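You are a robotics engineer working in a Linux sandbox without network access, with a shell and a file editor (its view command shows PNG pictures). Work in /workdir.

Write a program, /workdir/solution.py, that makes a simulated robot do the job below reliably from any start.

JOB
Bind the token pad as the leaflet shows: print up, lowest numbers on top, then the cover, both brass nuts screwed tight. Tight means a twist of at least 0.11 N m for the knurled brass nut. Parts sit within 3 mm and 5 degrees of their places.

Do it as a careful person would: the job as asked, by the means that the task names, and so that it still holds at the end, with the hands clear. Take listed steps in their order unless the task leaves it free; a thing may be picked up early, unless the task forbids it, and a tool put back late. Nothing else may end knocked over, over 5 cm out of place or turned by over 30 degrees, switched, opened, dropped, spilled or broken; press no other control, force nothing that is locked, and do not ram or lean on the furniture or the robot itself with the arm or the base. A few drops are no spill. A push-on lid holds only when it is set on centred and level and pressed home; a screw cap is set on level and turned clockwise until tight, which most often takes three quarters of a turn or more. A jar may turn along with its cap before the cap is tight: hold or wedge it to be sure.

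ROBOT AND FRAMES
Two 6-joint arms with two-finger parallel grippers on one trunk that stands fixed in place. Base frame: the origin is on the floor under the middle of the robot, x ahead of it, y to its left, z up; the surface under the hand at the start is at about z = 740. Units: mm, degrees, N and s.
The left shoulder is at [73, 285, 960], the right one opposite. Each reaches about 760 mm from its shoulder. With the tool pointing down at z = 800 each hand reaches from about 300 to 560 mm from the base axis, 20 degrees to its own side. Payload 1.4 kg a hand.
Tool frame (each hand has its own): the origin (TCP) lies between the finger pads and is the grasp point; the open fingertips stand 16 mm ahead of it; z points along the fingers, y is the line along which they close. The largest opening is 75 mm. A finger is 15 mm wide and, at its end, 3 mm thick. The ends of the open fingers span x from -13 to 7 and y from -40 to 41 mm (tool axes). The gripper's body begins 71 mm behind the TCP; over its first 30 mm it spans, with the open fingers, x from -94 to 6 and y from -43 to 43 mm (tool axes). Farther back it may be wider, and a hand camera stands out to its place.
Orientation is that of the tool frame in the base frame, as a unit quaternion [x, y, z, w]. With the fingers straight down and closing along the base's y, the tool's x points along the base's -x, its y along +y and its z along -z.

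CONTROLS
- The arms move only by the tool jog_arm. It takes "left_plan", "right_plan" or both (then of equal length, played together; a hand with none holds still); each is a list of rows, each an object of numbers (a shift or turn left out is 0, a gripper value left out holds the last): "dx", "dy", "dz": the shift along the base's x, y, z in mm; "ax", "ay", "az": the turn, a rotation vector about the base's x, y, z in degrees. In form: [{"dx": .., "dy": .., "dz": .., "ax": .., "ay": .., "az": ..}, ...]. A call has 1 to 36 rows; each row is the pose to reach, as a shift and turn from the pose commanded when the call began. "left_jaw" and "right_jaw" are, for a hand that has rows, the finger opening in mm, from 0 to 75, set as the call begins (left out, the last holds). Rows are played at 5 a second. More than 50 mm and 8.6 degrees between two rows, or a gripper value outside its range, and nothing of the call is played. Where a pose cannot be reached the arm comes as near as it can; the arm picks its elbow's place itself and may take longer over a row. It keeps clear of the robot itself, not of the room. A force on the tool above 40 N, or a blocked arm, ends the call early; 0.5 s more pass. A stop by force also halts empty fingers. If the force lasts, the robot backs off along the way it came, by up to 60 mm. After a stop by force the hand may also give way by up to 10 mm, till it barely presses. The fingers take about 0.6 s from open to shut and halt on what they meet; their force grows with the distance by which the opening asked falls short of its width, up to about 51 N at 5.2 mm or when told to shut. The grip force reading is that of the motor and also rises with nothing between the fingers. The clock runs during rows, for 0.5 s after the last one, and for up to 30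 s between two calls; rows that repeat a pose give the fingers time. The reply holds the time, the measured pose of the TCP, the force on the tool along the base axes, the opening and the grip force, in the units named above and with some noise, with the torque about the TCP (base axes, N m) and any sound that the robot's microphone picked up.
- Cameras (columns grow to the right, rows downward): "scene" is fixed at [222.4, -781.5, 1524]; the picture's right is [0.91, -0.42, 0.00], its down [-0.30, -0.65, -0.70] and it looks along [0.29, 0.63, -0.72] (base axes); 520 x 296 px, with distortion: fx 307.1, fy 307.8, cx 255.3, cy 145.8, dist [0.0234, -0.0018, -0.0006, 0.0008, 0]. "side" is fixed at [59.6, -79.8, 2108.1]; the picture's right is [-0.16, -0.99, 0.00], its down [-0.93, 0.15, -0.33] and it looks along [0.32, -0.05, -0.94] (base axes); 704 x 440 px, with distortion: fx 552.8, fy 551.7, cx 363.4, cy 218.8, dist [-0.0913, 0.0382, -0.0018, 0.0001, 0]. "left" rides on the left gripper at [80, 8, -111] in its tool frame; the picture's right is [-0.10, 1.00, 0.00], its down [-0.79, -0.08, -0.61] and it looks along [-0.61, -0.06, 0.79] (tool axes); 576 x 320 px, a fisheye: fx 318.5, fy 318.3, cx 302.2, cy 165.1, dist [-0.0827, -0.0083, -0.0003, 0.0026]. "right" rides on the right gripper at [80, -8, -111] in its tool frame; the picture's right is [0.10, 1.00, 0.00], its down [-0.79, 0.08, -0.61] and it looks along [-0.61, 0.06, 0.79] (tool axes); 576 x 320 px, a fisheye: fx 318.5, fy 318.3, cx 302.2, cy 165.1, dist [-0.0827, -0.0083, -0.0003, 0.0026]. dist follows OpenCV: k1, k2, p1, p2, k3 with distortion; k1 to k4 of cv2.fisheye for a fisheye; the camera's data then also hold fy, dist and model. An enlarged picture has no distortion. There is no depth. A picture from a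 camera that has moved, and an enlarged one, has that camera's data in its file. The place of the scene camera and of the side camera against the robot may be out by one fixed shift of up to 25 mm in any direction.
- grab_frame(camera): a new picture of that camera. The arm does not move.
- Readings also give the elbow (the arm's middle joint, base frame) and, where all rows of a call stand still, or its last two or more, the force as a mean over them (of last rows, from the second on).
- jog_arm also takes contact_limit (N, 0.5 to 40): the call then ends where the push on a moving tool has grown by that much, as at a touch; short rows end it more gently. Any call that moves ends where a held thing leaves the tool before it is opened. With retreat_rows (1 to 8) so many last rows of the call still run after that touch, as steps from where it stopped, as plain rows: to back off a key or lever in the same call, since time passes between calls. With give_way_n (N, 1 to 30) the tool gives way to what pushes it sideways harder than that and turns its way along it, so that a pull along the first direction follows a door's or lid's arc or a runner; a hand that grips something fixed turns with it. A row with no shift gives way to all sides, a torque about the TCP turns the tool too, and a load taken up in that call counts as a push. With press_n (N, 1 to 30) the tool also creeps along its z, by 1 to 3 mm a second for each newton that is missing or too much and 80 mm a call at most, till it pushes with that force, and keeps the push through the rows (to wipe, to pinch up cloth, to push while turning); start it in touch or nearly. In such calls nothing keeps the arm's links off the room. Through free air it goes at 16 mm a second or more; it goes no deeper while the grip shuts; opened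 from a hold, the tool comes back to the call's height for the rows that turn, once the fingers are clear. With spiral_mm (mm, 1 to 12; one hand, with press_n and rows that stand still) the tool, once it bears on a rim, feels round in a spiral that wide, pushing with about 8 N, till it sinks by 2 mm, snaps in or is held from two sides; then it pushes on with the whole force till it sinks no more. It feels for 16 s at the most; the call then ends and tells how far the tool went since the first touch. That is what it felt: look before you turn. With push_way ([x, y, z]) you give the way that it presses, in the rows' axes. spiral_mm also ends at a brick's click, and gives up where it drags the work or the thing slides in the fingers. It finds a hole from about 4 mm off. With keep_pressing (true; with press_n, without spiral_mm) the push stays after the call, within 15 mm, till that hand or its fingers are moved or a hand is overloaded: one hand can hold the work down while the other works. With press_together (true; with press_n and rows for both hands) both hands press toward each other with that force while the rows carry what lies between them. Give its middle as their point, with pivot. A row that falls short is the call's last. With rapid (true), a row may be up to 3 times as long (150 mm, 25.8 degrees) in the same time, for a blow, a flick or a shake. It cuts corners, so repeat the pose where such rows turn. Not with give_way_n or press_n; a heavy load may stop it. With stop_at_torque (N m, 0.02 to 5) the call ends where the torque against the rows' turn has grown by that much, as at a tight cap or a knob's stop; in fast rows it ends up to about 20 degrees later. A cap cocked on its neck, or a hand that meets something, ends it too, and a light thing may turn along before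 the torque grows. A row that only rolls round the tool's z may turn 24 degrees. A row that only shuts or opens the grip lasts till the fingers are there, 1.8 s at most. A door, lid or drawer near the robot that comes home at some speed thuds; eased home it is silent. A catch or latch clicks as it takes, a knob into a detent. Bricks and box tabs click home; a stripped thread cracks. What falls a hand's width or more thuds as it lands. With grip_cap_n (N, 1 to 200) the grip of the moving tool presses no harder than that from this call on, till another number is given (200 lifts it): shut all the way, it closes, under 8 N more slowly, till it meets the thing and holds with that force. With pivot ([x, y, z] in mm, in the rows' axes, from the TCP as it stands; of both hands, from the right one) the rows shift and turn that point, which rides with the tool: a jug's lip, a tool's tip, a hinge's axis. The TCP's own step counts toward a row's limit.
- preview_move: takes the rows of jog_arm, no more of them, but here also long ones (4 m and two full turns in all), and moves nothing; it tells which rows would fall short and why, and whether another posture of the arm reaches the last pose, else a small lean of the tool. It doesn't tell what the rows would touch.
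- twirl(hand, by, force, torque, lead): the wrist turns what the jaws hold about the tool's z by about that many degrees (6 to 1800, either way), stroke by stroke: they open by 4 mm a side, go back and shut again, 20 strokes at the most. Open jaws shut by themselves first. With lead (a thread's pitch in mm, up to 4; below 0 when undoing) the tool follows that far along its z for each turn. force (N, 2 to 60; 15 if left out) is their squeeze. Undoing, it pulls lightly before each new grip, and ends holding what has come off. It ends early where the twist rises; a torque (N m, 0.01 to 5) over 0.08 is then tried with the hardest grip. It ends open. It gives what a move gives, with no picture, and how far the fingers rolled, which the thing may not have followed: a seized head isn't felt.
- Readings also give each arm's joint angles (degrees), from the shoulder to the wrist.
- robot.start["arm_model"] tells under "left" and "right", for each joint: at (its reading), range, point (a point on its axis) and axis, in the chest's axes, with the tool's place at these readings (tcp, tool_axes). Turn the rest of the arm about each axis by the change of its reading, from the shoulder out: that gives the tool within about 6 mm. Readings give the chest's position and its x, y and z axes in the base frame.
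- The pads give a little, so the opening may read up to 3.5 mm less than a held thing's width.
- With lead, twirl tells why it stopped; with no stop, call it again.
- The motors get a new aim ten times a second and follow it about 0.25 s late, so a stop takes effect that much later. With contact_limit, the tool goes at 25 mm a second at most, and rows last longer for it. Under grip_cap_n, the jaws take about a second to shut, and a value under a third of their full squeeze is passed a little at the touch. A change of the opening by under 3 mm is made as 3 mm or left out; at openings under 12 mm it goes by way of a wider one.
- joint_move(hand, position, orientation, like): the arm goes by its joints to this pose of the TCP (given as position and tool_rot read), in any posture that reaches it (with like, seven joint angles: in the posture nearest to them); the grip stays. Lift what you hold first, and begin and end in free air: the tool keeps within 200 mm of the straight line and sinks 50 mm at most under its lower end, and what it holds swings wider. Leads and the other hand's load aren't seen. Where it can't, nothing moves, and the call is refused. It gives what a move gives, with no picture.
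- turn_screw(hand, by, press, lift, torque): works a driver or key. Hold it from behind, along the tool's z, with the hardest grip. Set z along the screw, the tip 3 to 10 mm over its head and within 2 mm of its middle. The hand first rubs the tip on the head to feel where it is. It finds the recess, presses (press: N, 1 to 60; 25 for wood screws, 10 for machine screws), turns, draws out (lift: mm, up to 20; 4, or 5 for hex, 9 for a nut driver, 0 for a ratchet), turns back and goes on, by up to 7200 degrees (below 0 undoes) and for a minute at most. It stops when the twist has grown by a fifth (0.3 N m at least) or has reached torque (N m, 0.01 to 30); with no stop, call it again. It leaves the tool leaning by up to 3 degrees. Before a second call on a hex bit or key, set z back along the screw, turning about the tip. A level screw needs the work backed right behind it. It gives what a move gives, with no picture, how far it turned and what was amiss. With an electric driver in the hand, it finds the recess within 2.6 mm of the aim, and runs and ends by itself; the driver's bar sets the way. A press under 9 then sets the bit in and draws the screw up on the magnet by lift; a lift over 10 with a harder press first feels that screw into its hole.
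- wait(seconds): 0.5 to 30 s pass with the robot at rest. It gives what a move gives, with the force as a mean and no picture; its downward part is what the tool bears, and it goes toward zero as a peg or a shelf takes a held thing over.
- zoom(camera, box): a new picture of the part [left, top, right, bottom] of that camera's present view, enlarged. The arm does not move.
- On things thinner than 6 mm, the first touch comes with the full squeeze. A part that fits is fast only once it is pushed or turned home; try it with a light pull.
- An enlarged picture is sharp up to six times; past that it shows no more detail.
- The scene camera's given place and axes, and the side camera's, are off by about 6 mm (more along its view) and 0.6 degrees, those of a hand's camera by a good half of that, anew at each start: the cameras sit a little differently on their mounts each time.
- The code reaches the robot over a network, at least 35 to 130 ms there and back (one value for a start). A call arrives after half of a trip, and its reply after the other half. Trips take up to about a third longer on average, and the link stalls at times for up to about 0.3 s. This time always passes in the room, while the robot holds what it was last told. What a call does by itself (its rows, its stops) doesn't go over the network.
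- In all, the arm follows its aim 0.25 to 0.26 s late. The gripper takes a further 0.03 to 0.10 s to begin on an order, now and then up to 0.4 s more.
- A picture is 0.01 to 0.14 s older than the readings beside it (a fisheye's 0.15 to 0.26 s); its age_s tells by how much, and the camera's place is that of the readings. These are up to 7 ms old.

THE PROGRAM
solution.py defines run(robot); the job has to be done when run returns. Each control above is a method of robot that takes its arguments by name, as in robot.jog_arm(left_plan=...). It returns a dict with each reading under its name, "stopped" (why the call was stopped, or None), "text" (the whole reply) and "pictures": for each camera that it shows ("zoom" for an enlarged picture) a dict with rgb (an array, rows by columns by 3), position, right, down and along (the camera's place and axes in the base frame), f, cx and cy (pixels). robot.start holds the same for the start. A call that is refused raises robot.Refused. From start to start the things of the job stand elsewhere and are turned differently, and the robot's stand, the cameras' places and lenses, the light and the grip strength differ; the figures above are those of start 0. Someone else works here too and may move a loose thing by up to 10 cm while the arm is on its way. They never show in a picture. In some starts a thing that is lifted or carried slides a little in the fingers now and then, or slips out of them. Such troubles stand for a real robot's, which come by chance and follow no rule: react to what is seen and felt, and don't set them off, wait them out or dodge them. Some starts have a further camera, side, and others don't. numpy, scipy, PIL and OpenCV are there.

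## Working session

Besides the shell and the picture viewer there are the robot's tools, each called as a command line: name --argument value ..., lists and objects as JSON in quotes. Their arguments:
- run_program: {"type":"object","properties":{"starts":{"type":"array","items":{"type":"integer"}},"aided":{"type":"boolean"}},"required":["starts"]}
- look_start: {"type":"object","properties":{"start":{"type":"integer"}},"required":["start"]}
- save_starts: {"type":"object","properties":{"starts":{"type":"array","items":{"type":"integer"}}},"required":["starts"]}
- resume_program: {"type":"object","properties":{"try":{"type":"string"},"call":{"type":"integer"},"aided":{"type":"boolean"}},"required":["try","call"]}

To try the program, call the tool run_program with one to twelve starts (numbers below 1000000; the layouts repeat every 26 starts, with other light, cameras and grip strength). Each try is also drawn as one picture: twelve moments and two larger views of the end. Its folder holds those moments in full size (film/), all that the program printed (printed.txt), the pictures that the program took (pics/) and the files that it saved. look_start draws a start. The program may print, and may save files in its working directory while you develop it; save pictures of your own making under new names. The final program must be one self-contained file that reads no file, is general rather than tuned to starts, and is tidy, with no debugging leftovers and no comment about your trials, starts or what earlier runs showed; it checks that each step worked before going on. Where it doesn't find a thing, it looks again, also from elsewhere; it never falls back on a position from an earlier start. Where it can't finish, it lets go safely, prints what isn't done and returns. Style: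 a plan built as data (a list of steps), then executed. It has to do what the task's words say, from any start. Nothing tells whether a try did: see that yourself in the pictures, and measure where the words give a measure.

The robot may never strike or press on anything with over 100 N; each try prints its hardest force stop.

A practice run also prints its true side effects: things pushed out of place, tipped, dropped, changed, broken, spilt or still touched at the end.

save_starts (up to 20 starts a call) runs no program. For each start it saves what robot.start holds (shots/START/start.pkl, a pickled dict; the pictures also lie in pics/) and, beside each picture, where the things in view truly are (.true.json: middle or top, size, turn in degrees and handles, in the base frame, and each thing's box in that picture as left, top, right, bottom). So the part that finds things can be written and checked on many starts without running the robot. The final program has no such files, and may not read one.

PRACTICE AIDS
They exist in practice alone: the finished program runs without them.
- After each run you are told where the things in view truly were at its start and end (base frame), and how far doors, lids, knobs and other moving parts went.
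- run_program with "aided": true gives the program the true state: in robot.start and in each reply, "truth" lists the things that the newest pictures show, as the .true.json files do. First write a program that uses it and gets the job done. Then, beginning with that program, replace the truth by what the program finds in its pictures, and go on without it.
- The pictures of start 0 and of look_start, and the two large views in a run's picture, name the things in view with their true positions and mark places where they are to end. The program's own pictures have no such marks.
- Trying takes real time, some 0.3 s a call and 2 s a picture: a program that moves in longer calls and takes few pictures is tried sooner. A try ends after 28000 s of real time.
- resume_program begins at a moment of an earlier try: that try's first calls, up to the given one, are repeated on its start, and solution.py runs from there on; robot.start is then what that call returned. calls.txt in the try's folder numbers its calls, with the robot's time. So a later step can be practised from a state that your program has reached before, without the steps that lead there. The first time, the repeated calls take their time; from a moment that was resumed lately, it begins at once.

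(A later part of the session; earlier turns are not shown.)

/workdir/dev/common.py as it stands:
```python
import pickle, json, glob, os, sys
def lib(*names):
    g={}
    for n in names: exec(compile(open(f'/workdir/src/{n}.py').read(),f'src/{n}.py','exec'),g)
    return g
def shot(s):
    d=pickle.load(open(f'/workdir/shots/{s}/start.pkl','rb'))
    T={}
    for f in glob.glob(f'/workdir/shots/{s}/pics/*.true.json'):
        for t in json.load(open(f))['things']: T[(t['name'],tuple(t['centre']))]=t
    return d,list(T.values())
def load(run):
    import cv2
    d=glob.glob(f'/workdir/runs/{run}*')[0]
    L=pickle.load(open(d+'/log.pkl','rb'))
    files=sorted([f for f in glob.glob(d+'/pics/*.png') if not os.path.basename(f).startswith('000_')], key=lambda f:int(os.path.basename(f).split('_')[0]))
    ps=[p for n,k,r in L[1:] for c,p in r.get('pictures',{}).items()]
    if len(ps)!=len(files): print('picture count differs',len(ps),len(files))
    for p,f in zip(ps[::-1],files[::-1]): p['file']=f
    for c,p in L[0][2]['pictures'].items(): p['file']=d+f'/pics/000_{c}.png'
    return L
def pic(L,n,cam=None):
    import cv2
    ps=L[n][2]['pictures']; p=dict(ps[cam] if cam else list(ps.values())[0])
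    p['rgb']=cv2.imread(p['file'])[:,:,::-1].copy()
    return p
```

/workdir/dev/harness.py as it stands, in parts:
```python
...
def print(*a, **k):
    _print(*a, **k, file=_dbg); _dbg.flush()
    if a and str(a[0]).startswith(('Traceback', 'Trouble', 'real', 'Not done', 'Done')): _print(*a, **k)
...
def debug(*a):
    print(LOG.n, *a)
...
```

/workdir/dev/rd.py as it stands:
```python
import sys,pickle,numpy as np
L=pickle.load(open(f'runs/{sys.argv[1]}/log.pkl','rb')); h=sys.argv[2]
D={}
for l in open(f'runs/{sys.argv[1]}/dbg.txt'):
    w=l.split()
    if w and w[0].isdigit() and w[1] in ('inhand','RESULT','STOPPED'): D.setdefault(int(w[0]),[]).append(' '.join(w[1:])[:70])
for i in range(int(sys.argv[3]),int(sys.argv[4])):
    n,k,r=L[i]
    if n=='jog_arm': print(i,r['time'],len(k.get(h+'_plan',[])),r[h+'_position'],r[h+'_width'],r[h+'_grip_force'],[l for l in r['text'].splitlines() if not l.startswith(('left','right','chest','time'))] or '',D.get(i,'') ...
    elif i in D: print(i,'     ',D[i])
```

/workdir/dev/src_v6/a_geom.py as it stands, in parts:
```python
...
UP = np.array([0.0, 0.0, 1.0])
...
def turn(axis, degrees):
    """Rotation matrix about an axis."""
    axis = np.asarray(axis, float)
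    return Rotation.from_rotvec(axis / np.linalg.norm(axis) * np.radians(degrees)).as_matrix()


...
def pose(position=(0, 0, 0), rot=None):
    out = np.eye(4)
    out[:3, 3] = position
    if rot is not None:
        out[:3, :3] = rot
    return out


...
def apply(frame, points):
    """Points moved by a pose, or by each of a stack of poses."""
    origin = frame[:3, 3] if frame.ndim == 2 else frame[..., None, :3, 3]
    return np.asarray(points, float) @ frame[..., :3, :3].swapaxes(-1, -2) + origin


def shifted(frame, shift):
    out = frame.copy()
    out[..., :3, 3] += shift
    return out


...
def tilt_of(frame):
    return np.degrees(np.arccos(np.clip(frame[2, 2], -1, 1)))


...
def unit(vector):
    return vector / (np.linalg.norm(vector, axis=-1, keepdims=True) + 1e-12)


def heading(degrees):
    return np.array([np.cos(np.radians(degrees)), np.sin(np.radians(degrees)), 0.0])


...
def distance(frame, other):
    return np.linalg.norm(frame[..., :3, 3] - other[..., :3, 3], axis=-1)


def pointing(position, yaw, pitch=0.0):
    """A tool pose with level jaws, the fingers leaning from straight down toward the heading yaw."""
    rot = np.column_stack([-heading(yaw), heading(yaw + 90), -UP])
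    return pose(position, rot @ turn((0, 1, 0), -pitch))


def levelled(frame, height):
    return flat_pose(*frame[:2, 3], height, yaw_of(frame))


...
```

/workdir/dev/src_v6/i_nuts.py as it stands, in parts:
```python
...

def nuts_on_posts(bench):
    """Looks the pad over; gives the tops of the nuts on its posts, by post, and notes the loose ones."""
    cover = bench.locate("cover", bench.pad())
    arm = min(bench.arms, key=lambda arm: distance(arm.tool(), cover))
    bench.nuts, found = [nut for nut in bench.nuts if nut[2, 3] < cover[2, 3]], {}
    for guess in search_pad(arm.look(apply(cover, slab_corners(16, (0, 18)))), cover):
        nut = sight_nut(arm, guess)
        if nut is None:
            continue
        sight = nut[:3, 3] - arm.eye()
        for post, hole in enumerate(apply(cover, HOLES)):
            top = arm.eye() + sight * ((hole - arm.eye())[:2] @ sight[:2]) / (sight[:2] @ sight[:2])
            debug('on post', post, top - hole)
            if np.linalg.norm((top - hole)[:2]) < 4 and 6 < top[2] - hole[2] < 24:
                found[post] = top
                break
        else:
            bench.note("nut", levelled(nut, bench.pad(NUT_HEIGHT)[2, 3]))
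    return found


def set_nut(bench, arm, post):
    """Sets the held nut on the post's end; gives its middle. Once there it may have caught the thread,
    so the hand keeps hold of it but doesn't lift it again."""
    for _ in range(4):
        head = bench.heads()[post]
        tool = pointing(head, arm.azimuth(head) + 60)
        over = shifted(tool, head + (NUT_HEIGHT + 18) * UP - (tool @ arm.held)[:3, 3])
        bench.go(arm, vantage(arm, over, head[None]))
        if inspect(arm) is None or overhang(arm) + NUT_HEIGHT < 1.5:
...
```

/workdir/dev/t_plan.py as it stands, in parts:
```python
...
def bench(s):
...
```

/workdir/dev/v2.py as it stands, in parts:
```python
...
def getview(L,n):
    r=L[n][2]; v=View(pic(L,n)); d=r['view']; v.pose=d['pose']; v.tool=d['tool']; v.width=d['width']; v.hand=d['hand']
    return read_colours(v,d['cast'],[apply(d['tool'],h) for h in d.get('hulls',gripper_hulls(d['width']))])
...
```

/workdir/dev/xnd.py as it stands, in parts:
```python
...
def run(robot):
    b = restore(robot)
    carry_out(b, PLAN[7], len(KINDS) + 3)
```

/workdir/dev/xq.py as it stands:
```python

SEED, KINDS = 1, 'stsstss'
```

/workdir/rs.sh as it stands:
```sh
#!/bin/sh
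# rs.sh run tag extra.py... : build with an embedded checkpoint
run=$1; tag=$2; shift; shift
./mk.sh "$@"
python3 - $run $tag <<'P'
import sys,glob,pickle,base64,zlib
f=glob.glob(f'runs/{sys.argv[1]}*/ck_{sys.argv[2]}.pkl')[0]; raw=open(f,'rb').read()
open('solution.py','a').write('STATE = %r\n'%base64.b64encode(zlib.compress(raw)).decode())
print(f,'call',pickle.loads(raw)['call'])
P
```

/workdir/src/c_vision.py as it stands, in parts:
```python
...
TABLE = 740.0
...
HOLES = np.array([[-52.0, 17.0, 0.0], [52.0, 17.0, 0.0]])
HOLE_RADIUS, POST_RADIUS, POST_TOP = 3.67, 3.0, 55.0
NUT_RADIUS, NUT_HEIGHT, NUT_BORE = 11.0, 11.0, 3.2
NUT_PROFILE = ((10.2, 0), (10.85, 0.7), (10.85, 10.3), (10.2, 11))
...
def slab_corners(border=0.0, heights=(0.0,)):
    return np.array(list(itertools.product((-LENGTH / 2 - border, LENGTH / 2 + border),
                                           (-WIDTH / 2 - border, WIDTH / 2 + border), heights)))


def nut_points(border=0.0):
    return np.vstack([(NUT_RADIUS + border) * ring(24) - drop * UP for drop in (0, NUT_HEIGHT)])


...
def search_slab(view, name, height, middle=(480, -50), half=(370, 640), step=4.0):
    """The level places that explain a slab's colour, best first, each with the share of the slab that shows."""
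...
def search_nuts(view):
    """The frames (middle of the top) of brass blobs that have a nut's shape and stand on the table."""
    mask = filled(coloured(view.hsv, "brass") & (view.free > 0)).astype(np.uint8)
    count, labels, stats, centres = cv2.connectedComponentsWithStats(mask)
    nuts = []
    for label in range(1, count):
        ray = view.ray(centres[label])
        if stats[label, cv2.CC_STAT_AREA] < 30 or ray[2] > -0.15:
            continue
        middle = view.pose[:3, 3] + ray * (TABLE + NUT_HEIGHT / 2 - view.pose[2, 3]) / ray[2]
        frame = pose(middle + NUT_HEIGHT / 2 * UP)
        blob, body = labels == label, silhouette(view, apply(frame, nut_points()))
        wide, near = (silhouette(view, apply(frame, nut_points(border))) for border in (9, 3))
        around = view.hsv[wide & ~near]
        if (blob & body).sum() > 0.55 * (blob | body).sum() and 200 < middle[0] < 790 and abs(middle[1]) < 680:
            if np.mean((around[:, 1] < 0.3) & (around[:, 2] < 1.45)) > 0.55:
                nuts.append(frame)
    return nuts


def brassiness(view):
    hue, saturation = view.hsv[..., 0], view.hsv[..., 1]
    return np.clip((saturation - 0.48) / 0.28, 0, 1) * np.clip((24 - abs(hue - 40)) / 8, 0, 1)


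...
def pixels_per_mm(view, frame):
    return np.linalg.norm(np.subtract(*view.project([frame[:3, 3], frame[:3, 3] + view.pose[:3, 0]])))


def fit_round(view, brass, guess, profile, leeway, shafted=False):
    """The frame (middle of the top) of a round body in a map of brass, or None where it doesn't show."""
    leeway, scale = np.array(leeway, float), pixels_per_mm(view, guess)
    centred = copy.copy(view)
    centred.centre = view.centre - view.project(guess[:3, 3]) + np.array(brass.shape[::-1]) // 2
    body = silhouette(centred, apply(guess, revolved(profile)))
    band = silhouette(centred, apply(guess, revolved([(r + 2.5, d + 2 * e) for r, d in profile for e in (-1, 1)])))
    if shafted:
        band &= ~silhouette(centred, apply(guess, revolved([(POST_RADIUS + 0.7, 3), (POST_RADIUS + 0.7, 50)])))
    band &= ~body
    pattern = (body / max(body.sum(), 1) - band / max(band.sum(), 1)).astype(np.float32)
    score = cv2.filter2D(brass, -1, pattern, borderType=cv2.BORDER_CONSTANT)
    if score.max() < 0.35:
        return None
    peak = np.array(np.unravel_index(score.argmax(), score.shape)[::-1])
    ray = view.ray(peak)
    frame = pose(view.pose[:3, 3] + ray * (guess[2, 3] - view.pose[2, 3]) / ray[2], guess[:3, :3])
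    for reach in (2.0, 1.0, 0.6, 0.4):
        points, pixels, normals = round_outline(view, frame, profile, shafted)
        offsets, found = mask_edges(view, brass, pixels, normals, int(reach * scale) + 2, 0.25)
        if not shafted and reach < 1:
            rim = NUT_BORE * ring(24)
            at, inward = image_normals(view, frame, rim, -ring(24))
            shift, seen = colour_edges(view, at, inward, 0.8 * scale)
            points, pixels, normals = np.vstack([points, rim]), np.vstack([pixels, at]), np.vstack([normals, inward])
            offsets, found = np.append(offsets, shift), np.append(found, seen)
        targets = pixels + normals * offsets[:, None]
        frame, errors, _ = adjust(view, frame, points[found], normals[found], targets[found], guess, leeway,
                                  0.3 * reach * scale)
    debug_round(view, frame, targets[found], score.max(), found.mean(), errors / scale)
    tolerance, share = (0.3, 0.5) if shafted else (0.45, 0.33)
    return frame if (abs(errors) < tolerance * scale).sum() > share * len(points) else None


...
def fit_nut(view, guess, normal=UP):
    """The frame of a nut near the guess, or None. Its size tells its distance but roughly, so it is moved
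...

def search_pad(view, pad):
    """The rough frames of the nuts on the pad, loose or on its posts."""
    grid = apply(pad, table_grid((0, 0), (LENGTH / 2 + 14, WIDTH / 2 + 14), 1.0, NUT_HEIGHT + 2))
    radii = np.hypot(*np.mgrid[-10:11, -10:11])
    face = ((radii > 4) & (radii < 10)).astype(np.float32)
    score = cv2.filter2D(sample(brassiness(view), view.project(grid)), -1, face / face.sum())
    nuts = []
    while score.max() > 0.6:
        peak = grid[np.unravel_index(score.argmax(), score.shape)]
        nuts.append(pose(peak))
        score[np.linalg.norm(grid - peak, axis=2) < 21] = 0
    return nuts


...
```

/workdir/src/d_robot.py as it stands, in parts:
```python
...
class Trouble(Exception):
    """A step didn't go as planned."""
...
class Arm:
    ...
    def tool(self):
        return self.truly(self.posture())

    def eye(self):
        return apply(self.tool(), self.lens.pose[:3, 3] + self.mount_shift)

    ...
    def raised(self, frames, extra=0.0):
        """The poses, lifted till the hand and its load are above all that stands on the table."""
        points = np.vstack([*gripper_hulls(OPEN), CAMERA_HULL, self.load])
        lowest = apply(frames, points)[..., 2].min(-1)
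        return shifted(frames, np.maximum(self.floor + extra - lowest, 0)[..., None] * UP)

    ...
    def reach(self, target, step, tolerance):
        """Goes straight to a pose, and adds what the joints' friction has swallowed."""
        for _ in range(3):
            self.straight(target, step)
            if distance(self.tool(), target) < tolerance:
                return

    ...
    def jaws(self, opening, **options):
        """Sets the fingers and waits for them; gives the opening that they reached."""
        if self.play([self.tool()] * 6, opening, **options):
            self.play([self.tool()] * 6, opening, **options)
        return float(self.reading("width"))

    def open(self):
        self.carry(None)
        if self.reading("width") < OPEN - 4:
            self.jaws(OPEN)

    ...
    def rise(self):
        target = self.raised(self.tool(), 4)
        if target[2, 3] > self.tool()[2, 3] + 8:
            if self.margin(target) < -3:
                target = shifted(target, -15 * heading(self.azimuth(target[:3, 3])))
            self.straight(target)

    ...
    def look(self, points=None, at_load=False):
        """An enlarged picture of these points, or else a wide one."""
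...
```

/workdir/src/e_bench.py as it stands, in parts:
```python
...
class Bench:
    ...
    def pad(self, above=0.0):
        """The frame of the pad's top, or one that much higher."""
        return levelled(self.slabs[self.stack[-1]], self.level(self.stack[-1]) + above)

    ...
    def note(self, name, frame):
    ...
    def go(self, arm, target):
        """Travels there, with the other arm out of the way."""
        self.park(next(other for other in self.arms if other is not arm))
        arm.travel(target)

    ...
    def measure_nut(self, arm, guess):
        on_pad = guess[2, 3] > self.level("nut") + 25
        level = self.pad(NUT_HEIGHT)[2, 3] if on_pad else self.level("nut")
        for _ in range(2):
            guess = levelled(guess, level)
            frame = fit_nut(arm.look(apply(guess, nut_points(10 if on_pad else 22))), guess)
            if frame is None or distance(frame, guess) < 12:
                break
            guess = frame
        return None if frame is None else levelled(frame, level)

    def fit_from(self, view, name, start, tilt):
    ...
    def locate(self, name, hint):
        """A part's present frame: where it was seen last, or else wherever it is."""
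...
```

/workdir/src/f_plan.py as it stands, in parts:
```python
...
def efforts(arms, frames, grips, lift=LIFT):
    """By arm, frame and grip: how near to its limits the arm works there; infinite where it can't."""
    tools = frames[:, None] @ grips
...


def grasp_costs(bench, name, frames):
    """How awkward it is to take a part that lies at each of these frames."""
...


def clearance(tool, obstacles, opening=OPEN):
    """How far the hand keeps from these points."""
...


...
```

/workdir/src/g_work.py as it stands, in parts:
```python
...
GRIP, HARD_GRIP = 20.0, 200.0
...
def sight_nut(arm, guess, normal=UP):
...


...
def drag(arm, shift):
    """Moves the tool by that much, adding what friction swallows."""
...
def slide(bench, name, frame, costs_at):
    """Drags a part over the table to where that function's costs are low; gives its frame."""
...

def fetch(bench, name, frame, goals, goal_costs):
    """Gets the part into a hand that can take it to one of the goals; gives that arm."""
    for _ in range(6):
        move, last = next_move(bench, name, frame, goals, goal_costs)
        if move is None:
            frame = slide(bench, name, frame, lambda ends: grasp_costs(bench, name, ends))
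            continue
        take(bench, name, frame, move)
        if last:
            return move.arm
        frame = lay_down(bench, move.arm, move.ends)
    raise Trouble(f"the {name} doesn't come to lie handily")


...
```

```bash
cd /workdir && python3 - <<'E'
from dev.sub import sub
sub('src/c_vision.py',
('''def fit_round(view, brass, guess, profile, leeway, shafted=False):
    """The frame (middle of the top) of a round body in a map of brass, or None where it doesn't show."""
    leeway, scale = np.array(leeway, float), pixels_per_mm(view, guess)
    centred''','''def match_round(view, brass, guess, profile, shafted=False):
    """How well a round body, set like the guess, matches a map of brass at best; and its frame there."""
    centred'''),
('''    if score.max() < 0.35:
        return None
    peak = np.array(np.unravel_index(score.argmax(), score.shape)[::-1])
    ray = view.ray(peak)
    frame = pose(view.pose[:3, 3] + ray * (guess[2, 3] - view.pose[2, 3]) / ray[2], guess[:3, :3])
''','''    ray = view.ray(np.array(np.unravel_index(score.argmax(), score.shape)[::-1]))
    return score.max(), pose(view.pose[:3, 3] + ray * (guess[2, 3] - view.pose[2, 3]) / ray[2], guess[:3, :3])


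def fit_round(view, brass, guess, profile, leeway, shafted=False):
    """The frame (middle of the top) of a round body in a map of brass, or None where it doesn't show."""
    leeway, scale = np.array(leeway, float), pixels_per_mm(view, guess)
    score, frame = match_round(view, brass, guess, profile, shafted)
    if score < 0.35:
        return None
'''),
('score.max(), found.mean()','score, found.mean()'),
('''def search_pad(view, pad):''','''def fit_loose_nut(view, guess):
    """The same for a nut that may also stand on its rim."""
    brass = brassiness(view)
    score, place = match_round(view, brass, guess, NUT_PROFILE)
    rims = [place @ pose(rot=turn(heading(yaw), 90)) @ pose(NUT_HEIGHT / 2 * UP) for yaw in range(0, 180, 15)]
    scores = [match_round(view, brass, rim, NUT_PROFILE)[0] for rim in rims] if score < 0.8 else [0]
    debug('stance', round(score, 2), round(max(scores), 2))
    return fit_nut(view, rims[np.argmax(scores)] if max(scores) > max(score + 0.08, 0.6) else guess)


def search_pad(view, pad):'''),
('while score.max() > 0.6:\n        peak = grid','while score.max() > 0.45:\n        peak = grid'),
('(blob & body).sum() > 0.55 *','(blob & body).sum() > 0.48 *'))
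sub('src/e_bench.py',
('''            frame = fit_nut(arm.look(''','''            frame = fit_loose_nut(arm.look('''),
('''        return None if frame is None else levelled(frame, level)
''','''        return frame if frame is None or tilt_of(frame) > 45 else levelled(frame, level)
'''))
sub('src/i_nuts.py',
('''        nut = sight_nut(arm, guess)
        if nut is None:
            continue
''','''        nut = fit_loose_nut(arm.look(apply(guess, nut_points(14))), guess)
        if nut is None:
            continue
'''),
('''< 4 and 6 < top[2] - hole[2] < 24:''','''< 4 and 6 < top[2] - hole[2] < 24 and tilt_of(nut) < 45:'''))
sub('src/g_work.py',
('''def fetch(bench''','''def topple(bench, frame):
    """Tips over a nut that stands on its rim; gives its frame."""
    middle, obstacles = apply(frame, -NUT_HEIGHT / 2 * UP), bench.obstacles("nut", frame)
    ways = np.repeat([frame[:3, 2], -frame[:3, 2]], 6, 0)
    starts = np.array([pointing(middle + 7 * UP - 20 * way, np.degrees(np.arctan2(way[1], way[0])) + yaw, pitch) @ pose(-16 * UP)
                       for way, (_, yaw, pitch) in zip(ways, itertools.product((0, 1), (-90, 90), (0, 20, 40)))])
    costs = efforts(bench.arms, starts, np.eye(4)[None], 60)[..., 0] + [180 - tilt_of(start) for start in starts]
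    costs += 20 * (ways @ unit(middle - bench.pad()[:3, 3])) * np.sign(middle[2] - bench.pad()[2, 3])
    costs[:, [min(clearance(shifted(start, length * way), obstacles, 0) for length in (0, 30)) < 3
              for start, way in zip(starts, ways)]] = np.inf
    if not np.isfinite(costs).any():
        return slide(bench, "nut", pose(middle + NUT_RADIUS * UP), lambda ends: grasp_costs(bench, "nut", ends))
    hand, best = np.unravel_index(costs.argmin(), costs.shape)
    arm = bench.arms[hand]
    debug('topple', arm.hand, middle, ways[best])
    bench.go(arm, arm.raised(starts[best]))
    arm.jaws(0, grip_cap_n=GRIP)
    arm.reach(starts[best], 4, 2.0)
    drag(arm, 28 * ways[best])
    arm.rise()
    arm.open()
    return bench.locate("nut", shifted(frame, 15 * ways[best]))


def fetch(bench'''),
('''    for _ in range(6):
        move, last''','''    for _ in range(6):
        if name == "nut" and tilt_of(frame) > 45:
            frame = topple(bench, frame)
            continue
        move, last'''))
E
printf "\nSEED, KINDS = 2, 'ssstssts'\n" > dev/xq.py; ./rs.sh 055_start54 cover6 dev/xq.py dev/xnd.py
```

```text
runs/055_start54/ck_cover6.pkl call 392
```

resume_program --try "055_start54" --call 392 --aided true

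```text
start 54: the program ran to its end; ended at 1355 s after 575 calls; force stops 0; side effects: vr pad nut0 is still touched; picture: runs/059_start54/film.png
truly, at the start (base frame, mm): back board middle [316.0, -337.0, 767.0], turned 105.0 degrees; blue token wad middle [452.0, -141.0, 745.0], turned 34.0 degrees; green token wad middle [487.0, -300.0, 745.0], turned -138.0 degrees; yellow token wad middle [472.0, 51.0, 745.0], turned -65.0 degrees; pink token wad middle [638.0, -368.0, 745.0], turned -108.0 degrees; red pad cover middle [628.0, -160.0, 755.0], turned -111.0 degrees; knurled brass nut middle [564.0, 122.0, 745.0], turned -25.0 degrees; knurled brass nut middle [567.0, -490.0, 745.0], turned 15.0 degrees; cover rest middle [628.0, -160.0, 747.0], turned -111.0 degrees
truly, at the end (base frame, mm): back board middle [335.0, -326.0, 767.0], turned -120.0 degrees; blue token wad middle [334.0, -326.0, 749.0], turned -120.0 degrees; green token wad middle [334.0, -326.0, 759.0], turned -120.0 degrees; yellow token wad middle [335.0, -325.0, 769.0], turned -120.0 degrees; pink token wad middle [334.0, -326.0, 779.0], turned -120.0 degrees; red pad cover middle [334.0, -326.0, 785.0], turned -120.0 degrees; knurled brass nut middle [385.0, -279.0, 817.0], turned 17.0 degrees; knurled brass nut middle [373.0, -299.0, 797.0], turned 9.0 degrees; cover rest middle [628.0, -160.0, 747.0], turned -111.0 degrees
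Trouble: the nut slipped from the right hand
Trouble: the post can't be made out
Trouble: the post can't be made out
Trouble: the post can't be made out
Trouble: the nut isn't where it was
Trouble: the nut isn't where it was
Trouble: the post can't be made out
Trouble: the post can't be made out
Trouble: the post can't be made out
Trouble: the post can't be made out
Trouble: the post can't be made out
real 804 calls 575
```

```bash
cd /workdir && grep -E "DROP|Trouble|slide|STOPPED|shut|RESULT|SET|topple|stance 0.[0-7]" $(ls -d runs/* | tail -1)/dbg.txt | cut -c1-110 | head -50
```

```text
16 shut [-0.33  0.14 -1.71  0.1   0.1  -0.11] 20.4 51.0
40 shut [-0.73 -0.08 -3.04  0.02  0.2   0.13] 20.8 51.3
55 DROP [ 1. -4. 16.] [([564.0, 122.0, 745.0], 0), ([373.0, -299.0, 797.0], 27)]
Trouble: the nut slipped from the right hand
61 stance 0.51 0.59
64 stance 0.5 0.39
76 shut [-0.25  1.21 -2.36  0.09 -0.24  0.34] 20.8 51.7
103 shut [ 0.35 -0.04 -1.59  0.13  0.01  0.14] 19.5 50.6
Trouble: the post can't be made out
145 stance 0.51 0.59
148 stance 0.5 0.39
152 stance 0.49 0.46
157 stance 0.29 0.35
168 shut [-0.56  0.   -0.22  0.06  0.19 -0.  ] 20.4 51.2
Trouble: the post can't be made out
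210 stance 0.51 0.6
213 stance 0.5 0.4
217 stance 0.49 0.49
218 stance 0.44 0.48
229 shut [-1.56  0.12 -1.56  0.06  0.19  0.04] 19.5 51.3
Trouble: the post can't be made out
270 stance 0.5 0.58
273 stance 0.5 0.4
277 stance 0.49 0.48
278 stance 0.44 0.5
278 slide nut right 71 grip [ -2.28 -12.91  11.63] 55 by [ 42.29 -15.39   0.  ] [ 1.08 40.45]
289 stance 0.4 0.39
290 stance 0.41 0.39
293 stance 0.38 0.49
Trouble: the nut isn't where it was
299 stance 0.51 0.59
302 stance 0.44 0.38
306 stance 0.43 0.52
307 stance 0.43 0.51
Trouble: the nut isn't where it was
312 stance 0.51 0.59
315 stance 0.48 0.39
325 shut [-0.34  0.48 -2.23  0.13  0.04  0.15] 19.5 51.4
Trouble: the post can't be made out
367 stance 0.52 0.6
370 stance 0.53 0.59
380 shut [-0.77 -0.61 -1.04 -0.05  0.23 -0.1 ] 19.5 51.3
Trouble: the post can't be made out
421 stance 0.51 0.6
424 stance 0.48 0.39
436 shut [ 0.85 -0.18 -0.85  0.05 -0.17  0.  ] 20.6 50.9
Trouble: the post can't be made out
479 stance 0.5 0.58
482 stance 0.48 0.39
494 shut [-0.46  0.59  0.43  0.06  0.18  0.  ] 20.4 51.3
```

```bash
cd /workdir/dev && python3 v2.py 059_start54 4 0.45 1.3 60 61 64 152
```

```text
(no output)
```

View /workdir/dev/t.png

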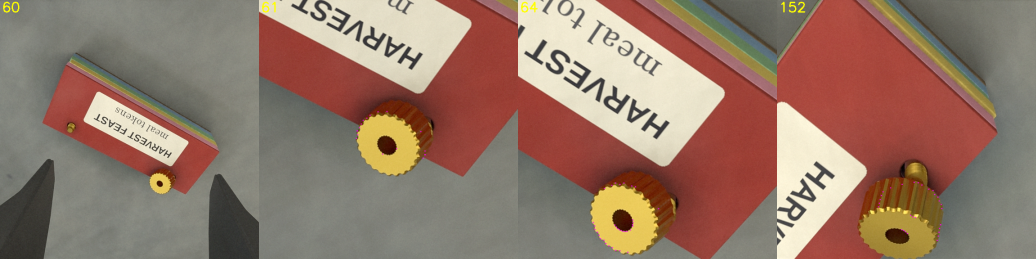

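```bash
cd /workdir && python3 - <<'E'
p='src/g_work.py'; s=open(p).read()
a=s.index('def topple('); b=s.index('def fetch(')
s=s[:a]+'''def nudge(bench, point, ways):
    """Pushes the shut fingertips through that point of a nut, along the first of these ways that is handy."""
    obstacles = bench.obstacles("nut", pose(point))
    ranks, yaws, pitches = np.transpose(list(itertools.product(range(len(ways)), (-90, 90), (0, 20, 40))))
    ways = unit(np.array(ways)[ranks] * [1, 1, 0])
    starts = np.array([pointing(point - 20 * way, np.degrees(np.arctan2(way[1], way[0])) + yaw, pitch) @ pose(-16 * UP)
                       for way, yaw, pitch in zip(ways, yaws, pitches)])
    costs = efforts(bench.arms, starts, np.eye(4)[None], 60)[..., 0] + pitches + 20 * ranks
    costs[:, [min(clearance(shifted(start, length * way), obstacles, 0) for length in (0, 15, 30)) < 2
              for start, way in zip(starts, ways)]] = np.inf
    if not np.isfinite(costs).any():
        raise Trouble("no hand gets at the nut where it lies")
    hand, best = np.unravel_index(costs.argmin(), costs.shape)
    arm = bench.arms[hand]
    debug('nudge', arm.hand, point, ways[best])
    bench.go(arm, arm.raised(starts[best]))
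    arm.jaws(0, grip_cap_n=GRIP)
    arm.reach(starts[best], 4, 1.5)
    drag(arm, 24 * ways[best])
    arm.rise()
    arm.open()


def topple(bench, frame):
    """Tips over a nut that stands on its rim; gives its frame."""
    middle, axis = apply(frame, -NUT_HEIGHT / 2 * UP), frame[:3, 2]
    way = axis * np.sign(axis @ (middle - bench.pad()[:3, 3])) * np.sign(bench.pad()[2, 3] - middle[2])
    nudge(bench, middle + 7 * UP, [way, -way])
    return bench.locate("nut", frame)


'''+s[b:]
open(p,'w').write(s)
p='src/i_nuts.py'; s=open(p).read()
a=s.index('def nuts_on_posts('); b=s.index('def set_nut(')
s=s[:a]+'''def nuts_on_posts(bench):
    """Looks the pad over; gives the tops of the nuts on its posts, by post, and notes the loose ones."""
    cover = bench.locate("cover", bench.pad())
    arm = min(bench.arms, key=lambda arm: distance(arm.tool(), cover))
    bench.nuts, found = [nut for nut in bench.nuts if nut[2, 3] < cover[2, 3]], {}
    for guess in search_pad(arm.look(apply(cover, slab_corners(16, (0, 18)))), cover):
        post = np.linalg.norm(apply(cover, HOLES) - guess[:3, 3], axis=1).argmin()
        hole = apply(cover, HOLES[post])
        near = np.linalg.norm((guess[:3, 3] - hole)[:2]) < 14
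        nut = (fit_nut if near else fit_loose_nut)(arm.look(apply(guess, nut_points(14))), guess)
        sight = (guess if nut is None else nut)[:3, 3] - arm.eye()
        top = arm.eye() + sight * ((hole - arm.eye())[:2] @ sight[:2]) / (sight[:2] @ sight[:2])
        debug('on post', post, top - hole)
        if np.linalg.norm((top - hole)[:2]) < 4 and 6 < top[2] - hole[2] < 24:
            found[post] = top
        elif near and bench.turns[post] < 1:
            nudge(bench, np.array([*guess[:2, 3], TABLE + POST_TOP + 4]),
                  [turn(UP, yaw) @ (guess[:3, 3] - hole) for yaw in (0, -30, 30)])
            raise Trouble("a nut lay against a post")
        elif nut is not None:
            bench.note("nut", levelled(nut, bench.pad(NUT_HEIGHT)[2, 3]))
    return found


'''+s[b:]
open(p,'w').write(s)
E
grep -h "on post" runs/055*/dbg.txt | awk '{$1="";print}' | tr -d '[]' | awk '($4*$4+$5*$5)<100 && $6>0 && $6<30' | awk '{printf "%s %s %s | ", $4,$5,$6}'; echo
printf "\nSEED, KINDS = 2, 'ssstssts'\n" > dev/xq.py; sed -i 's/len(KINDS) + 3/len(KINDS) + 5/' dev/xnd.py; ./rs.sh 055_start54 cover6 dev/xq.py dev/xnd.py
```

```text
-0.1 -2.88 14.72 | 0.04 0.62 11.35 | 0.06 0.77 11.37 | 0.05 0.62 11.51 | 0.05 0.65 11.32 | 0.05 0.65 11.43 | 0.05 0.72 11.49 | 0.05 0.62 11.55 | 0.05 0.69 11.38 | 0.05 0.62 11.54 | 0.04 0.64 11.57 | 0.01 0.03 12.09 | 0.01 0.02 12.59 | -0.06 -0.21 12.19 | -0.02 -0.05 12.23 | 0.01 -0.04 11.87 | 0.01 -0.06 11.88 | 0.07 -0.54 11.98 | -0.01 -0.03 11.21 | -0.49 -0.3 10.88 | -0.05 0.32 10.84 | -0.16 0.13 11.84 | -0.09 0.45 10.61 | 0.03 -0.04 11.41 | 0.03 -0.05 11.27 | -0.06 0.11 10.4 | -0.02 0.03 11.3 | -0.18 0.49 11.06 | -0.17 0.47 11.1 | -0.48 0.49 12.46 | -0.13 0.39 12.06 | 
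runs/055_start54/ck_cover6.pkl call 392
```

resume_program --try "055_start54" --call 392 --aided true

```text
start 54: the program ran to its end; ended at 1180 s after 366 calls; force stops 0; side effects: none; picture: runs/060_start54/film.png
truly, at the start (base frame, mm): back board middle [316.0, -337.0, 767.0], turned 105.0 degrees; blue token wad middle [452.0, -141.0, 745.0], turned 34.0 degrees; green token wad middle [487.0, -300.0, 745.0], turned -138.0 degrees; yellow token wad middle [472.0, 51.0, 745.0], turned -65.0 degrees; pink token wad middle [638.0, -368.0, 745.0], turned -108.0 degrees; red pad cover middle [628.0, -160.0, 755.0], turned -111.0 degrees; knurled brass nut middle [564.0, 122.0, 745.0], turned -25.0 degrees; knurled brass nut middle [567.0, -490.0, 745.0], turned 15.0 degrees; cover rest middle [628.0, -160.0, 747.0], turned -111.0 degrees
truly, at the end (base frame, mm): back board middle [331.0, -321.0, 767.0], turned -115.0 degrees; blue token wad middle [330.0, -321.0, 749.0], turned -115.0 degrees; green token wad middle [330.0, -321.0, 759.0], turned -115.0 degrees; yellow token wad middle [331.0, -320.0, 769.0], turned -115.0 degrees; pink token wad middle [330.0, -321.0, 779.0], turned -115.0 degrees; red pad cover middle [330.0, -321.0, 785.0], turned -115.0 degrees; knurled brass nut middle [339.0, -288.0, 792.0], turned 172.0 degrees; knurled brass nut middle [379.0, -318.0, 750.0], turned 64.0 degrees; cover rest middle [628.0, -160.0, 747.0], turned -111.0 degrees
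Trouble: the nut slipped from the right hand
Trouble: the nut slipped from the right hand
Trouble: no hand gets at the nut where it lies
Trouble: no hand gets at the nut where it lies
Trouble: no hand gets at the nut where it lies
Trouble: no hand gets at the nut where it lies
Trouble: the nut slipped from the right hand
Trouble: a nut lay against a post
Trouble: no hand gets at the nut where it lies
Trouble: the nut slipped from the right hand
Trouble: the nut slipped from the right hand
Trouble: the nut slipped from the right hand
Trouble: a nut lay against a post
real 564 calls 366
```

```bash
cd /workdir && grep -E "DROP|Trouble|slide|STOPPED|RESULT|SET|nudge|stance 0.[0-7]" $(ls -d runs/* | tail -1)/dbg.txt | cut -c1-110 | head -44
```

```text
57 DROP [ 1. -4. 16.] [([564.0, 122.0, 745.0], 0), ([379.0, -318.0, 750.0], 90)]
Trouble: the nut slipped from the right hand
66 stance 0.13 0.23
118 DROP [-17.  13.  15.] [([358.0, -282.0, 792.0], 0), ([379.0, -318.0, 750.0], 90)]
Trouble: the nut slipped from the right hand
124 stance 0.6 0.68
127 stance 0.6 0.53
128 stance 0.59 0.54
132 stance 0.46 0.51
137 stance 0.54 0.81
138 stance 0.54 0.81
Trouble: no hand gets at the nut where it lies
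143 stance 0.58 0.67
146 stance 0.32 0.46
150 stance 0.37 0.58
155 stance 0.52 0.77
Trouble: no hand gets at the nut where it lies
160 stance 0.58 0.67
163 stance 0.32 0.47
167 stance 0.38 0.59
172 stance 0.53 0.78
Trouble: no hand gets at the nut where it lies
177 stance 0.59 0.68
180 stance 0.33 0.49
184 stance 0.37 0.58
189 stance 0.52 0.77
Trouble: no hand gets at the nut where it lies
194 stance 0.6 0.68
197 stance 0.63 0.72
197 nudge right [ 357.03 -282.44  804.77] [-0.97 -0.26  0.  ]
206 stance 0.66 0.74
209 stance 0.71 0.78
212 stance 0.7 0.77
234 DROP [-2.  5.  5.] [([362.0, -283.0, 797.0], 35), ([379.0, -318.0, 750.0], 90)]
Trouble: the nut slipped from the right hand
241 nudge right [ 359.63 -284.75  799.  ] [-0.98 -0.18  0.  ]
Trouble: a nut lay against a post
252 stance 0.69 0.78
255 stance 0.5 0.66
259 stance 0.56 0.77
Trouble: no hand gets at the nut where it lies
264 stance 0.68 0.77
268 stance 0.72 0.79
271 stance 0.71 0.78
```

```bash
cd /workdir && python3 - <<'E'
from dev.sub import sub
sub('src/c_vision.py',
('''    """The same for a nut that may also stand on its rim."""
    brass = brassiness(view)
    score, place = match_round(view, brass, guess, NUT_PROFILE)
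''','''    """The same for a nut that may also stand on its rim. On the cover only its face looks like brass."""
    brass = brassiness(view)
    score, place = match_round(view, brass, guess, NUT_PROFILE)
    score = max(score, match_round(view, brass, guess, NUT_PROFILE[:2])[0])
'''))
sub('src/g_work.py',
('''    """Pushes the shut fingertips through that point of a nut, along the first of these ways that is handy."""''',
 '''    """Pushes a nut at that point with the shut fingertips, by the first of these shifts that is handy."""'''),
('def nudge(bench, point, ways):','def nudge(bench, point, shifts):'),
('range(len(ways)), (-90, 90)','range(len(shifts)), (-90, 90)'),
('''    ways = unit(np.array(ways)[ranks] * [1, 1, 0])
''','''    ways = unit(np.array(shifts)[ranks])
    strokes = np.array(shifts)[ranks] + 10 * ways
'''),
('''shifted(start, length * way), obstacles, 0) for length in (0, 15, 30)) < 2
              for start, way in zip(starts, ways)]]''','''shifted(start, share * stroke), obstacles, 0) for share in (0, 0.5, 1)) < 2
              for start, stroke in zip(starts, strokes)]]'''),
('drag(arm, 24 * ways[best])','drag(arm, strokes[best])'),
('[way, -way])','[14 * way, -14 * way, *(turn(UP, yaw) @ way * 40 for yaw in (45, -45, 70, -70, 90, -90, 115, -115))])'))
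sub('src/i_nuts.py',
('[turn(UP, yaw) @ (guess[:3, 3] - hole) for yaw in (0, -30, 30)]','[turn(UP, yaw) @ unit((guess[:3, 3] - hole) * [1, 1, 0]) * 14 for yaw in (0, -30, 30)]'))
E
./rs.sh 055_start54 cover6 dev/xq.py dev/xnd.py
```

```text
runs/055_start54/ck_cover6.pkl call 392
```

resume_program --try "055_start54" --call 392 --aided true

```text
start 54: the program ran to its end; ended at 1824 s after 779 calls; force stops 0; side effects: none; picture: runs/061_start54/film.png
truly, at the start (base frame, mm): back board middle [316.0, -337.0, 767.0], turned 105.0 degrees; blue token wad middle [452.0, -141.0, 745.0], turned 34.0 degrees; green token wad middle [487.0, -300.0, 745.0], turned -138.0 degrees; yellow token wad middle [472.0, 51.0, 745.0], turned -65.0 degrees; pink token wad middle [638.0, -368.0, 745.0], turned -108.0 degrees; red pad cover middle [628.0, -160.0, 755.0], turned -111.0 degrees; knurled brass nut middle [564.0, 122.0, 745.0], turned -25.0 degrees; knurled brass nut middle [567.0, -490.0, 745.0], turned 15.0 degrees; cover rest middle [628.0, -160.0, 747.0], turned -111.0 degrees
truly, at the end (base frame, mm): back board middle [461.0, -402.0, 767.0], turned -119.0 degrees; blue token wad middle [461.0, -403.0, 749.0], turned -119.0 degrees; green token wad middle [460.0, -403.0, 759.0], turned -119.0 degrees; yellow token wad middle [460.0, -403.0, 769.0], turned -119.0 degrees; pink token wad middle [460.0, -403.0, 779.0], turned -119.0 degrees; red pad cover middle [460.0, -403.0, 785.0], turned -119.0 degrees; knurled brass nut middle [488.0, -360.0, 792.0], turned 73.0 degrees; knurled brass nut middle [416.0, -378.0, 750.0], turned -76.0 degrees; cover rest middle [628.0, -160.0, 747.0], turned -111.0 degrees
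Trouble: the nut slipped from the right hand
Trouble: the nut slipped from the right hand
Trouble: the cover is nowhere to be seen
Trouble: the cover is nowhere to be seen
Trouble: the cover is nowhere to be seen
Trouble: the cover is nowhere to be seen
Trouble: the cover is nowhere to be seen
Trouble: the cover is nowhere to be seen
Trouble: the cover is nowhere to be seen
Trouble: the cover is nowhere to be seen
Trouble: the cover is nowhere to be seen
Trouble: the cover is nowhere to be seen
Trouble: the cover is nowhere to be seen
real 1427 calls 779
```

```bash
cd /workdir && grep -E "DROP|Trouble|slide|STOPPED|RESULT|SET|nudge|shut" $(ls -d runs/* | tail -1)/dbg.txt | cut -c1-110 | head -44
```

```text
17 shut [-0.02  0.93 -1.2   0.25 -0.52  0.38] 20.2 51.0
42 shut [ 0.05 -0.17 -1.23 -0.14  0.24 -0.02] 19.3 51.3
57 DROP [ 1. -4. 16.] [([564.0, 122.0, 745.0], 0), ([416.0, -378.0, 750.0], 90)]
Trouble: the nut slipped from the right hand
78 shut [-0.53  0.79 -1.6   0.14 -0.08  0.22] 20.6 51.0
105 shut [-0.68 -0.17 -1.29  0.02  0.03 -0.01] 20.8 50.9
121 DROP [-17.  13.  15.] [([361.0, -280.0, 792.0], 0), ([416.0, -378.0, 750.0], 90)]
Trouble: the nut slipped from the right hand
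142 shut [ 0.21 -1.4  -0.17 -0.01 -0.29  0.15] 24.4 51.0
Trouble: the cover is nowhere to be seen
Trouble: the cover is nowhere to be seen
Trouble: the cover is nowhere to be seen
Trouble: the cover is nowhere to be seen
Trouble: the cover is nowhere to be seen
Trouble: the cover is nowhere to be seen
Trouble: the cover is nowhere to be seen
Trouble: the cover is nowhere to be seen
Trouble: the cover is nowhere to be seen
Trouble: the cover is nowhere to be seen
Trouble: the cover is nowhere to be seen
```

```bash
cd /workdir && awk '$1>=128 && $1<=200' runs/061_start54/dbg.txt | grep -v " cal " | cut -c1-140 | head -40
```

```text
130 stance 0.78 0.72
130 round [ 362.88 -280.94  803.58] tilt 0.0 score 0.62 found 0.35 err 0.095
134 stance 0.76 0.61
134 round [ 361.16 -281.14  797.74] tilt 0.0 score 0.66 found 0.69 err 0.081
134 move nut True right 0 grip [0.  0.  8.5] 40 0 to [ 374.46 -291.46  806.  ] -120 stance 0
137 stance 0.86 0
137 round [ 361.26 -281.29  798.29] tilt 0.0 score 0.71 found 0.68 err 0.075
140 stance 0.86 0
140 round [ 361.24 -281.77  798.74] tilt 0.0 score 0.7 found 0.68 err 0.067
141 at grasp [-0.77 -0.92  1.06 -0.09 -0.08  0.05] [1.1 1.2 1.3]
142 shut [ 0.21 -1.4  -0.17 -0.01 -0.29  0.15] 24.4 51.0
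144 round [ 359.64 -282.04  800.77] tilt 0.0 score 0.58 found 0.56 err 0.066
148 round [ 361.28 -276.26  821.86] tilt 0.97 score 0.66 found 0.35 err 0.184
151 round [ 389.61 -271.96  824.13] tilt 0.48 score 0.7 found 0.67 err 0.295
151 inhand [ 0.89  0.24 -0.92 -0.    0.   -0.  ]
153 fit cover False [0.12 0.   0.   1.   0.19 0.5 ] [ 374.82 -322.75  787.61] -99.1 tilt 0.14 [6.   1.   0.13]
154 fit cover False [0.12 0.   0.   1.   0.25 0.5 ] [ 374.78 -322.79  787.31] -99.09 tilt 0.06 [6.   1.   0.13]
157 fit cover False [0.17 0.   0.89 0.   0.   0.  ] [ 303.46 -353.78  786.7 ] -172.79 tilt 0.01 [6.   1.   0.08]
158 fit cover False [0.17 0.12 1.   0.   0.   0.25] [ 278.22 -357.06  786.37] -172.78 tilt 0.1 [6.   1.   0.08]
163 fit cover False [0.   0.29 0.   0.89 0.   0.  ] [ 308.57 -324.67  786.48] -77.76 tilt 0.13 [6.  1.  0.1]
168 fit cover False [0.33 0.   0.86 0.   0.   0.12] [ 350.81 -337.33  786.77] -87.57 tilt 0.14 [6.   1.   0.09]
172 fit cover False [0.42 0.   1.   0.   0.   0.31] [ 297.49 -308.25  786.13] -156.27 tilt 0.18 [6.   1.   0.05]
177 fit cover False [0.   0.17 0.   0.36 0.   0.  ] [ 362.75 -448.23  786.7 ] 176.39 tilt 0.06 [6.   1.   0.05]
178 fit cover False [0.   0.08 0.7  0.   0.   0.  ] [ 291.31 -425.17  786.7 ] 171.28 tilt 0.0 [6.   1.   0.04]
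```

```bash
cd /workdir/dev && python3 v2.py 061_start54 4 0.45 1.3 140 144 148 153 157 163 172 177; cd .. && python3 dev/rd.py 061_start54 right 141 180 | head -14; awk '$1>200 && $1<330' runs/061_start54/dbg.txt | grep -v " cal " | cut -c1-140 | head -20
```

```text
141 835.8 6 [360.9, -280.1, 806.2] 74.8 0.0  
142 842.4 6 [361.9, -280.6, 805.0] 24.4 51.0  
145 845.2 5 [359.6, -280.8, 815.9] 24.6 51.1  
146 846.4 3 [358.9, -280.4, 834.5] 24.6 51.3  
149 850.8 12 [388.8, -276.8, 840.5] 24.6 50.7  
151       ['inhand [ 0.89 0.24 -0.92 -0. 0. -0. ]']
155 857.3 20 [290.9, -326.5, 933.5] 24.4 51.2  
160 864.3 23 [329.5, -331.1, 894.6] 24.4 51.0  
165 874.8 36 [333.7, -315.9, 906.7] 24.6 50.9  
166 876.0 3 [333.8, -326.0, 894.8] 24.6 50.6  
170 882.2 20 [292.2, -258.7, 987.3] 24.6 51.3  
174 887.1 13 [273.0, -388.6, 962.8] 24.6 50.7  
205 fit cover False [0. 0. 1. 0. 0. 0.] [428.25  16.04 786.49] -127.57 tilt 0.03 [6. 1. 0.]
209 fit cover False [0.   0.   1.   0.02 0.   0.  ] [ 561.56 -202.68  786.89] -158.06 tilt 0.04 [6. 1. 0.]
210 fit cover False [0.   0.54 0.09 0.   0.   0.  ] [ 753.78 -251.6   786.7 ] -176.71 tilt 0.07 [6.   1.   0.02]
214 fit cover False [1.   0.   0.05 0.   0.   0.  ] [ 745.84 -241.67  786.7 ] -84.02 tilt 0.01 [6. 1. 0.]
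215 fit cover False [0.04 0.   0.02 0.89 0.   0.06] [ 530.29 -511.46  786.82] 173.66 tilt 0.08 [6. 1. 0.]
216 fit cover False [0.04 0.   0.98 0.02 0.   0.19] [ 428.5  -483.55  787.21] 167.01 tilt 0.08 [6.   1.   0.04]
217 travel miss [ 8.48  0.48 11.99  2.27 -2.5   0.44]
220 round [ 492.18 -355.07  813.3 ] tilt 0.11 score 0.7 found 0.65 err 0.142
220 inhand [ 0.3   0.91 -1.46  0.   -0.    0.  ]
222 lowered [ 0.6  -0.75 39.91 -1.08 -0.25 -0.24] [-4.9  2.9 26.2]
223 sink 6.0 [ 1.01 -0.58 -1.11] [-6.2  3.6 28.3]
228 stance 0.55 0.57
228 round [ 503.2  -335.04  757.88] tilt 0.0 score 0.55 found 0.32 err 0.293
232 stance 0.68 0.53
232 round [ 519.6  -367.33  753.03] tilt 0.0 score 0.68 found 0.5 err 0.346
234 stance 0.58 0.79
234 round [ 421.83 -378.61  750.04] tilt 90.0 score 0.79 found 0.69 err 0.079
237 fit cover False [0. 0. 0. 0. 0. 0.] [ 333.88 -328.15  786.7 ] -119.78 tilt 0.0 [6. 1. 0.]
241 fit cover False [0. 0. 0. 0. 0. 0.] [ 333.88 -328.15  786.7 ] -119.78 tilt 0.0 [6. 1. 0.]
246 fit cover False [0. 0. 0. 0. 0. 0.] [ 333.88 -328.15  786.7 ] -119.78 tilt 0.0 [6. 1. 0.]
```

View /workdir/dev/t.png

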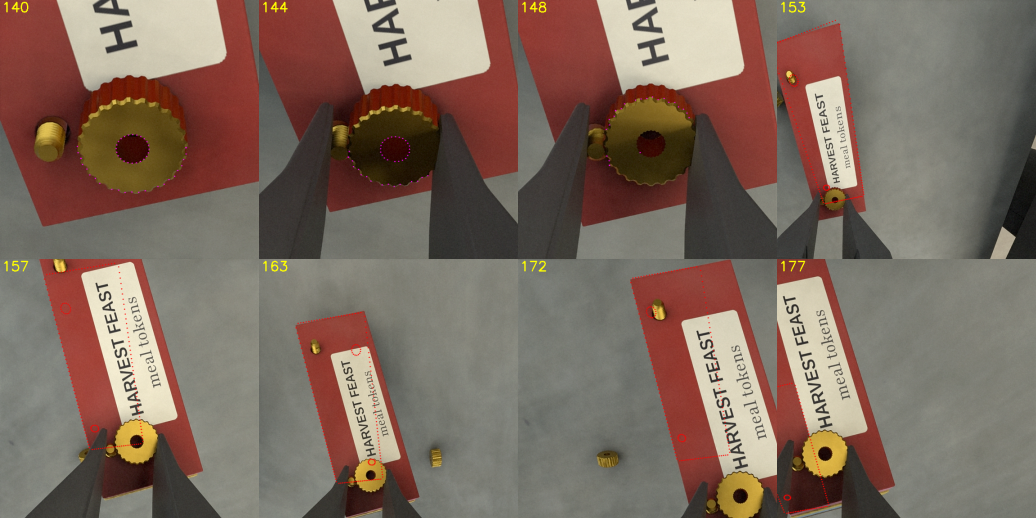

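```bash
cd /workdir && awk '$1>236 && $1<330' runs/061_start54/dbg.txt | grep -v " cal " | cut -c1-120 | head -12; cd dev; python3 v2.py 061_start54 4 0.45 1.3 237 238 242 247; python3 - <<'E'
from v2 import *
L=load('061_start54')
for n in range(237,292):
    if L[n][2].get('view'):
        v=getview(L,n); r=search_slab(v,'cover',786.7)
        if r: print(n,[(p[:2,3].round().tolist(),round(s,2)) for p,s in r])
E
```

```text
237 fit cover False [0. 0. 0. 0. 0. 0.] [ 333.88 -328.15  786.7 ] -119.78 tilt 0.0 [6. 1. 0.]
241 fit cover False [0. 0. 0. 0. 0. 0.] [ 333.88 -328.15  786.7 ] -119.78 tilt 0.0 [6. 1. 0.]
246 fit cover False [0. 0. 0. 0. 0. 0.] [ 333.88 -328.15  786.7 ] -119.78 tilt 0.0 [6. 1. 0.]
250 fit cover False [0. 0. 0. 0. 0. 0.] [ 333.88 -328.15  786.7 ] -119.78 tilt 0.0 [6. 1. 0.]
254 fit cover False [0. 0. 0. 0. 0. 0.] [ 333.88 -328.15  786.7 ] -119.78 tilt 0.0 [6. 1. 0.]
284 fit cover False [0.   1.   0.   0.09 0.   0.  ] [ 745.77 -197.06  786.76] -176.3 tilt 0.13 [6.   1.   0.02]
288 fit cover False [0.   0.04 0.11 0.   0.   0.  ] [ 743.52 -216.32  786.72] -86.67 tilt 0.0 [6. 1. 0.]
291 fit cover False [0. 0. 0. 0. 0. 0.] [ 333.88 -328.15  786.7 ] -119.78 tilt 0.0 [6. 1. 0.]
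295 fit cover False [0. 0. 0. 0. 0. 0.] [ 333.88 -328.15  786.7 ] -119.78 tilt 0.0 [6. 1. 0.]
300 fit cover False [0. 0. 0. 0. 0. 0.] [ 333.88 -328.15  786.7 ] -119.78 tilt 0.0 [6. 1. 0.]
304 fit cover False [0. 0. 0. 0. 0. 0.] [ 333.88 -328.15  786.7 ] -119.78 tilt 0.0 [6. 1. 0.]
309 fit cover False [0. 0. 0. 0. 0. 0.] [ 333.88 -328.15  786.7 ] -119.78 tilt 0.0 [6. 1. 0.]
247 [([780.0, -18.0], 0.37)]
251 [([460.0, -406.0], 0.31)]
255 [([460.0, -406.0], 0.35)]
259 [([760.0, -234.0], 0.63)]
265 [([756.0, -222.0], 0.72), ([828.0, -278.0], 0.32)]
268 [([768.0, -54.0], 0.34)]
277 [([768.0, -18.0], 0.44)]
280 [([768.0, -6.0], 0.56)]
283 [([756.0, -198.0], 0.65), ([768.0, -2.0], 0.41)]
284 [([756.0, -198.0], 0.69)]
287 [([732.0, -234.0], 0.73), ([460.0, -402.0], 0.48), ([812.0, -190.0], 0.32)]
288 [([736.0, -226.0], 0.7), ([828.0, -238.0], 0.33)]
```

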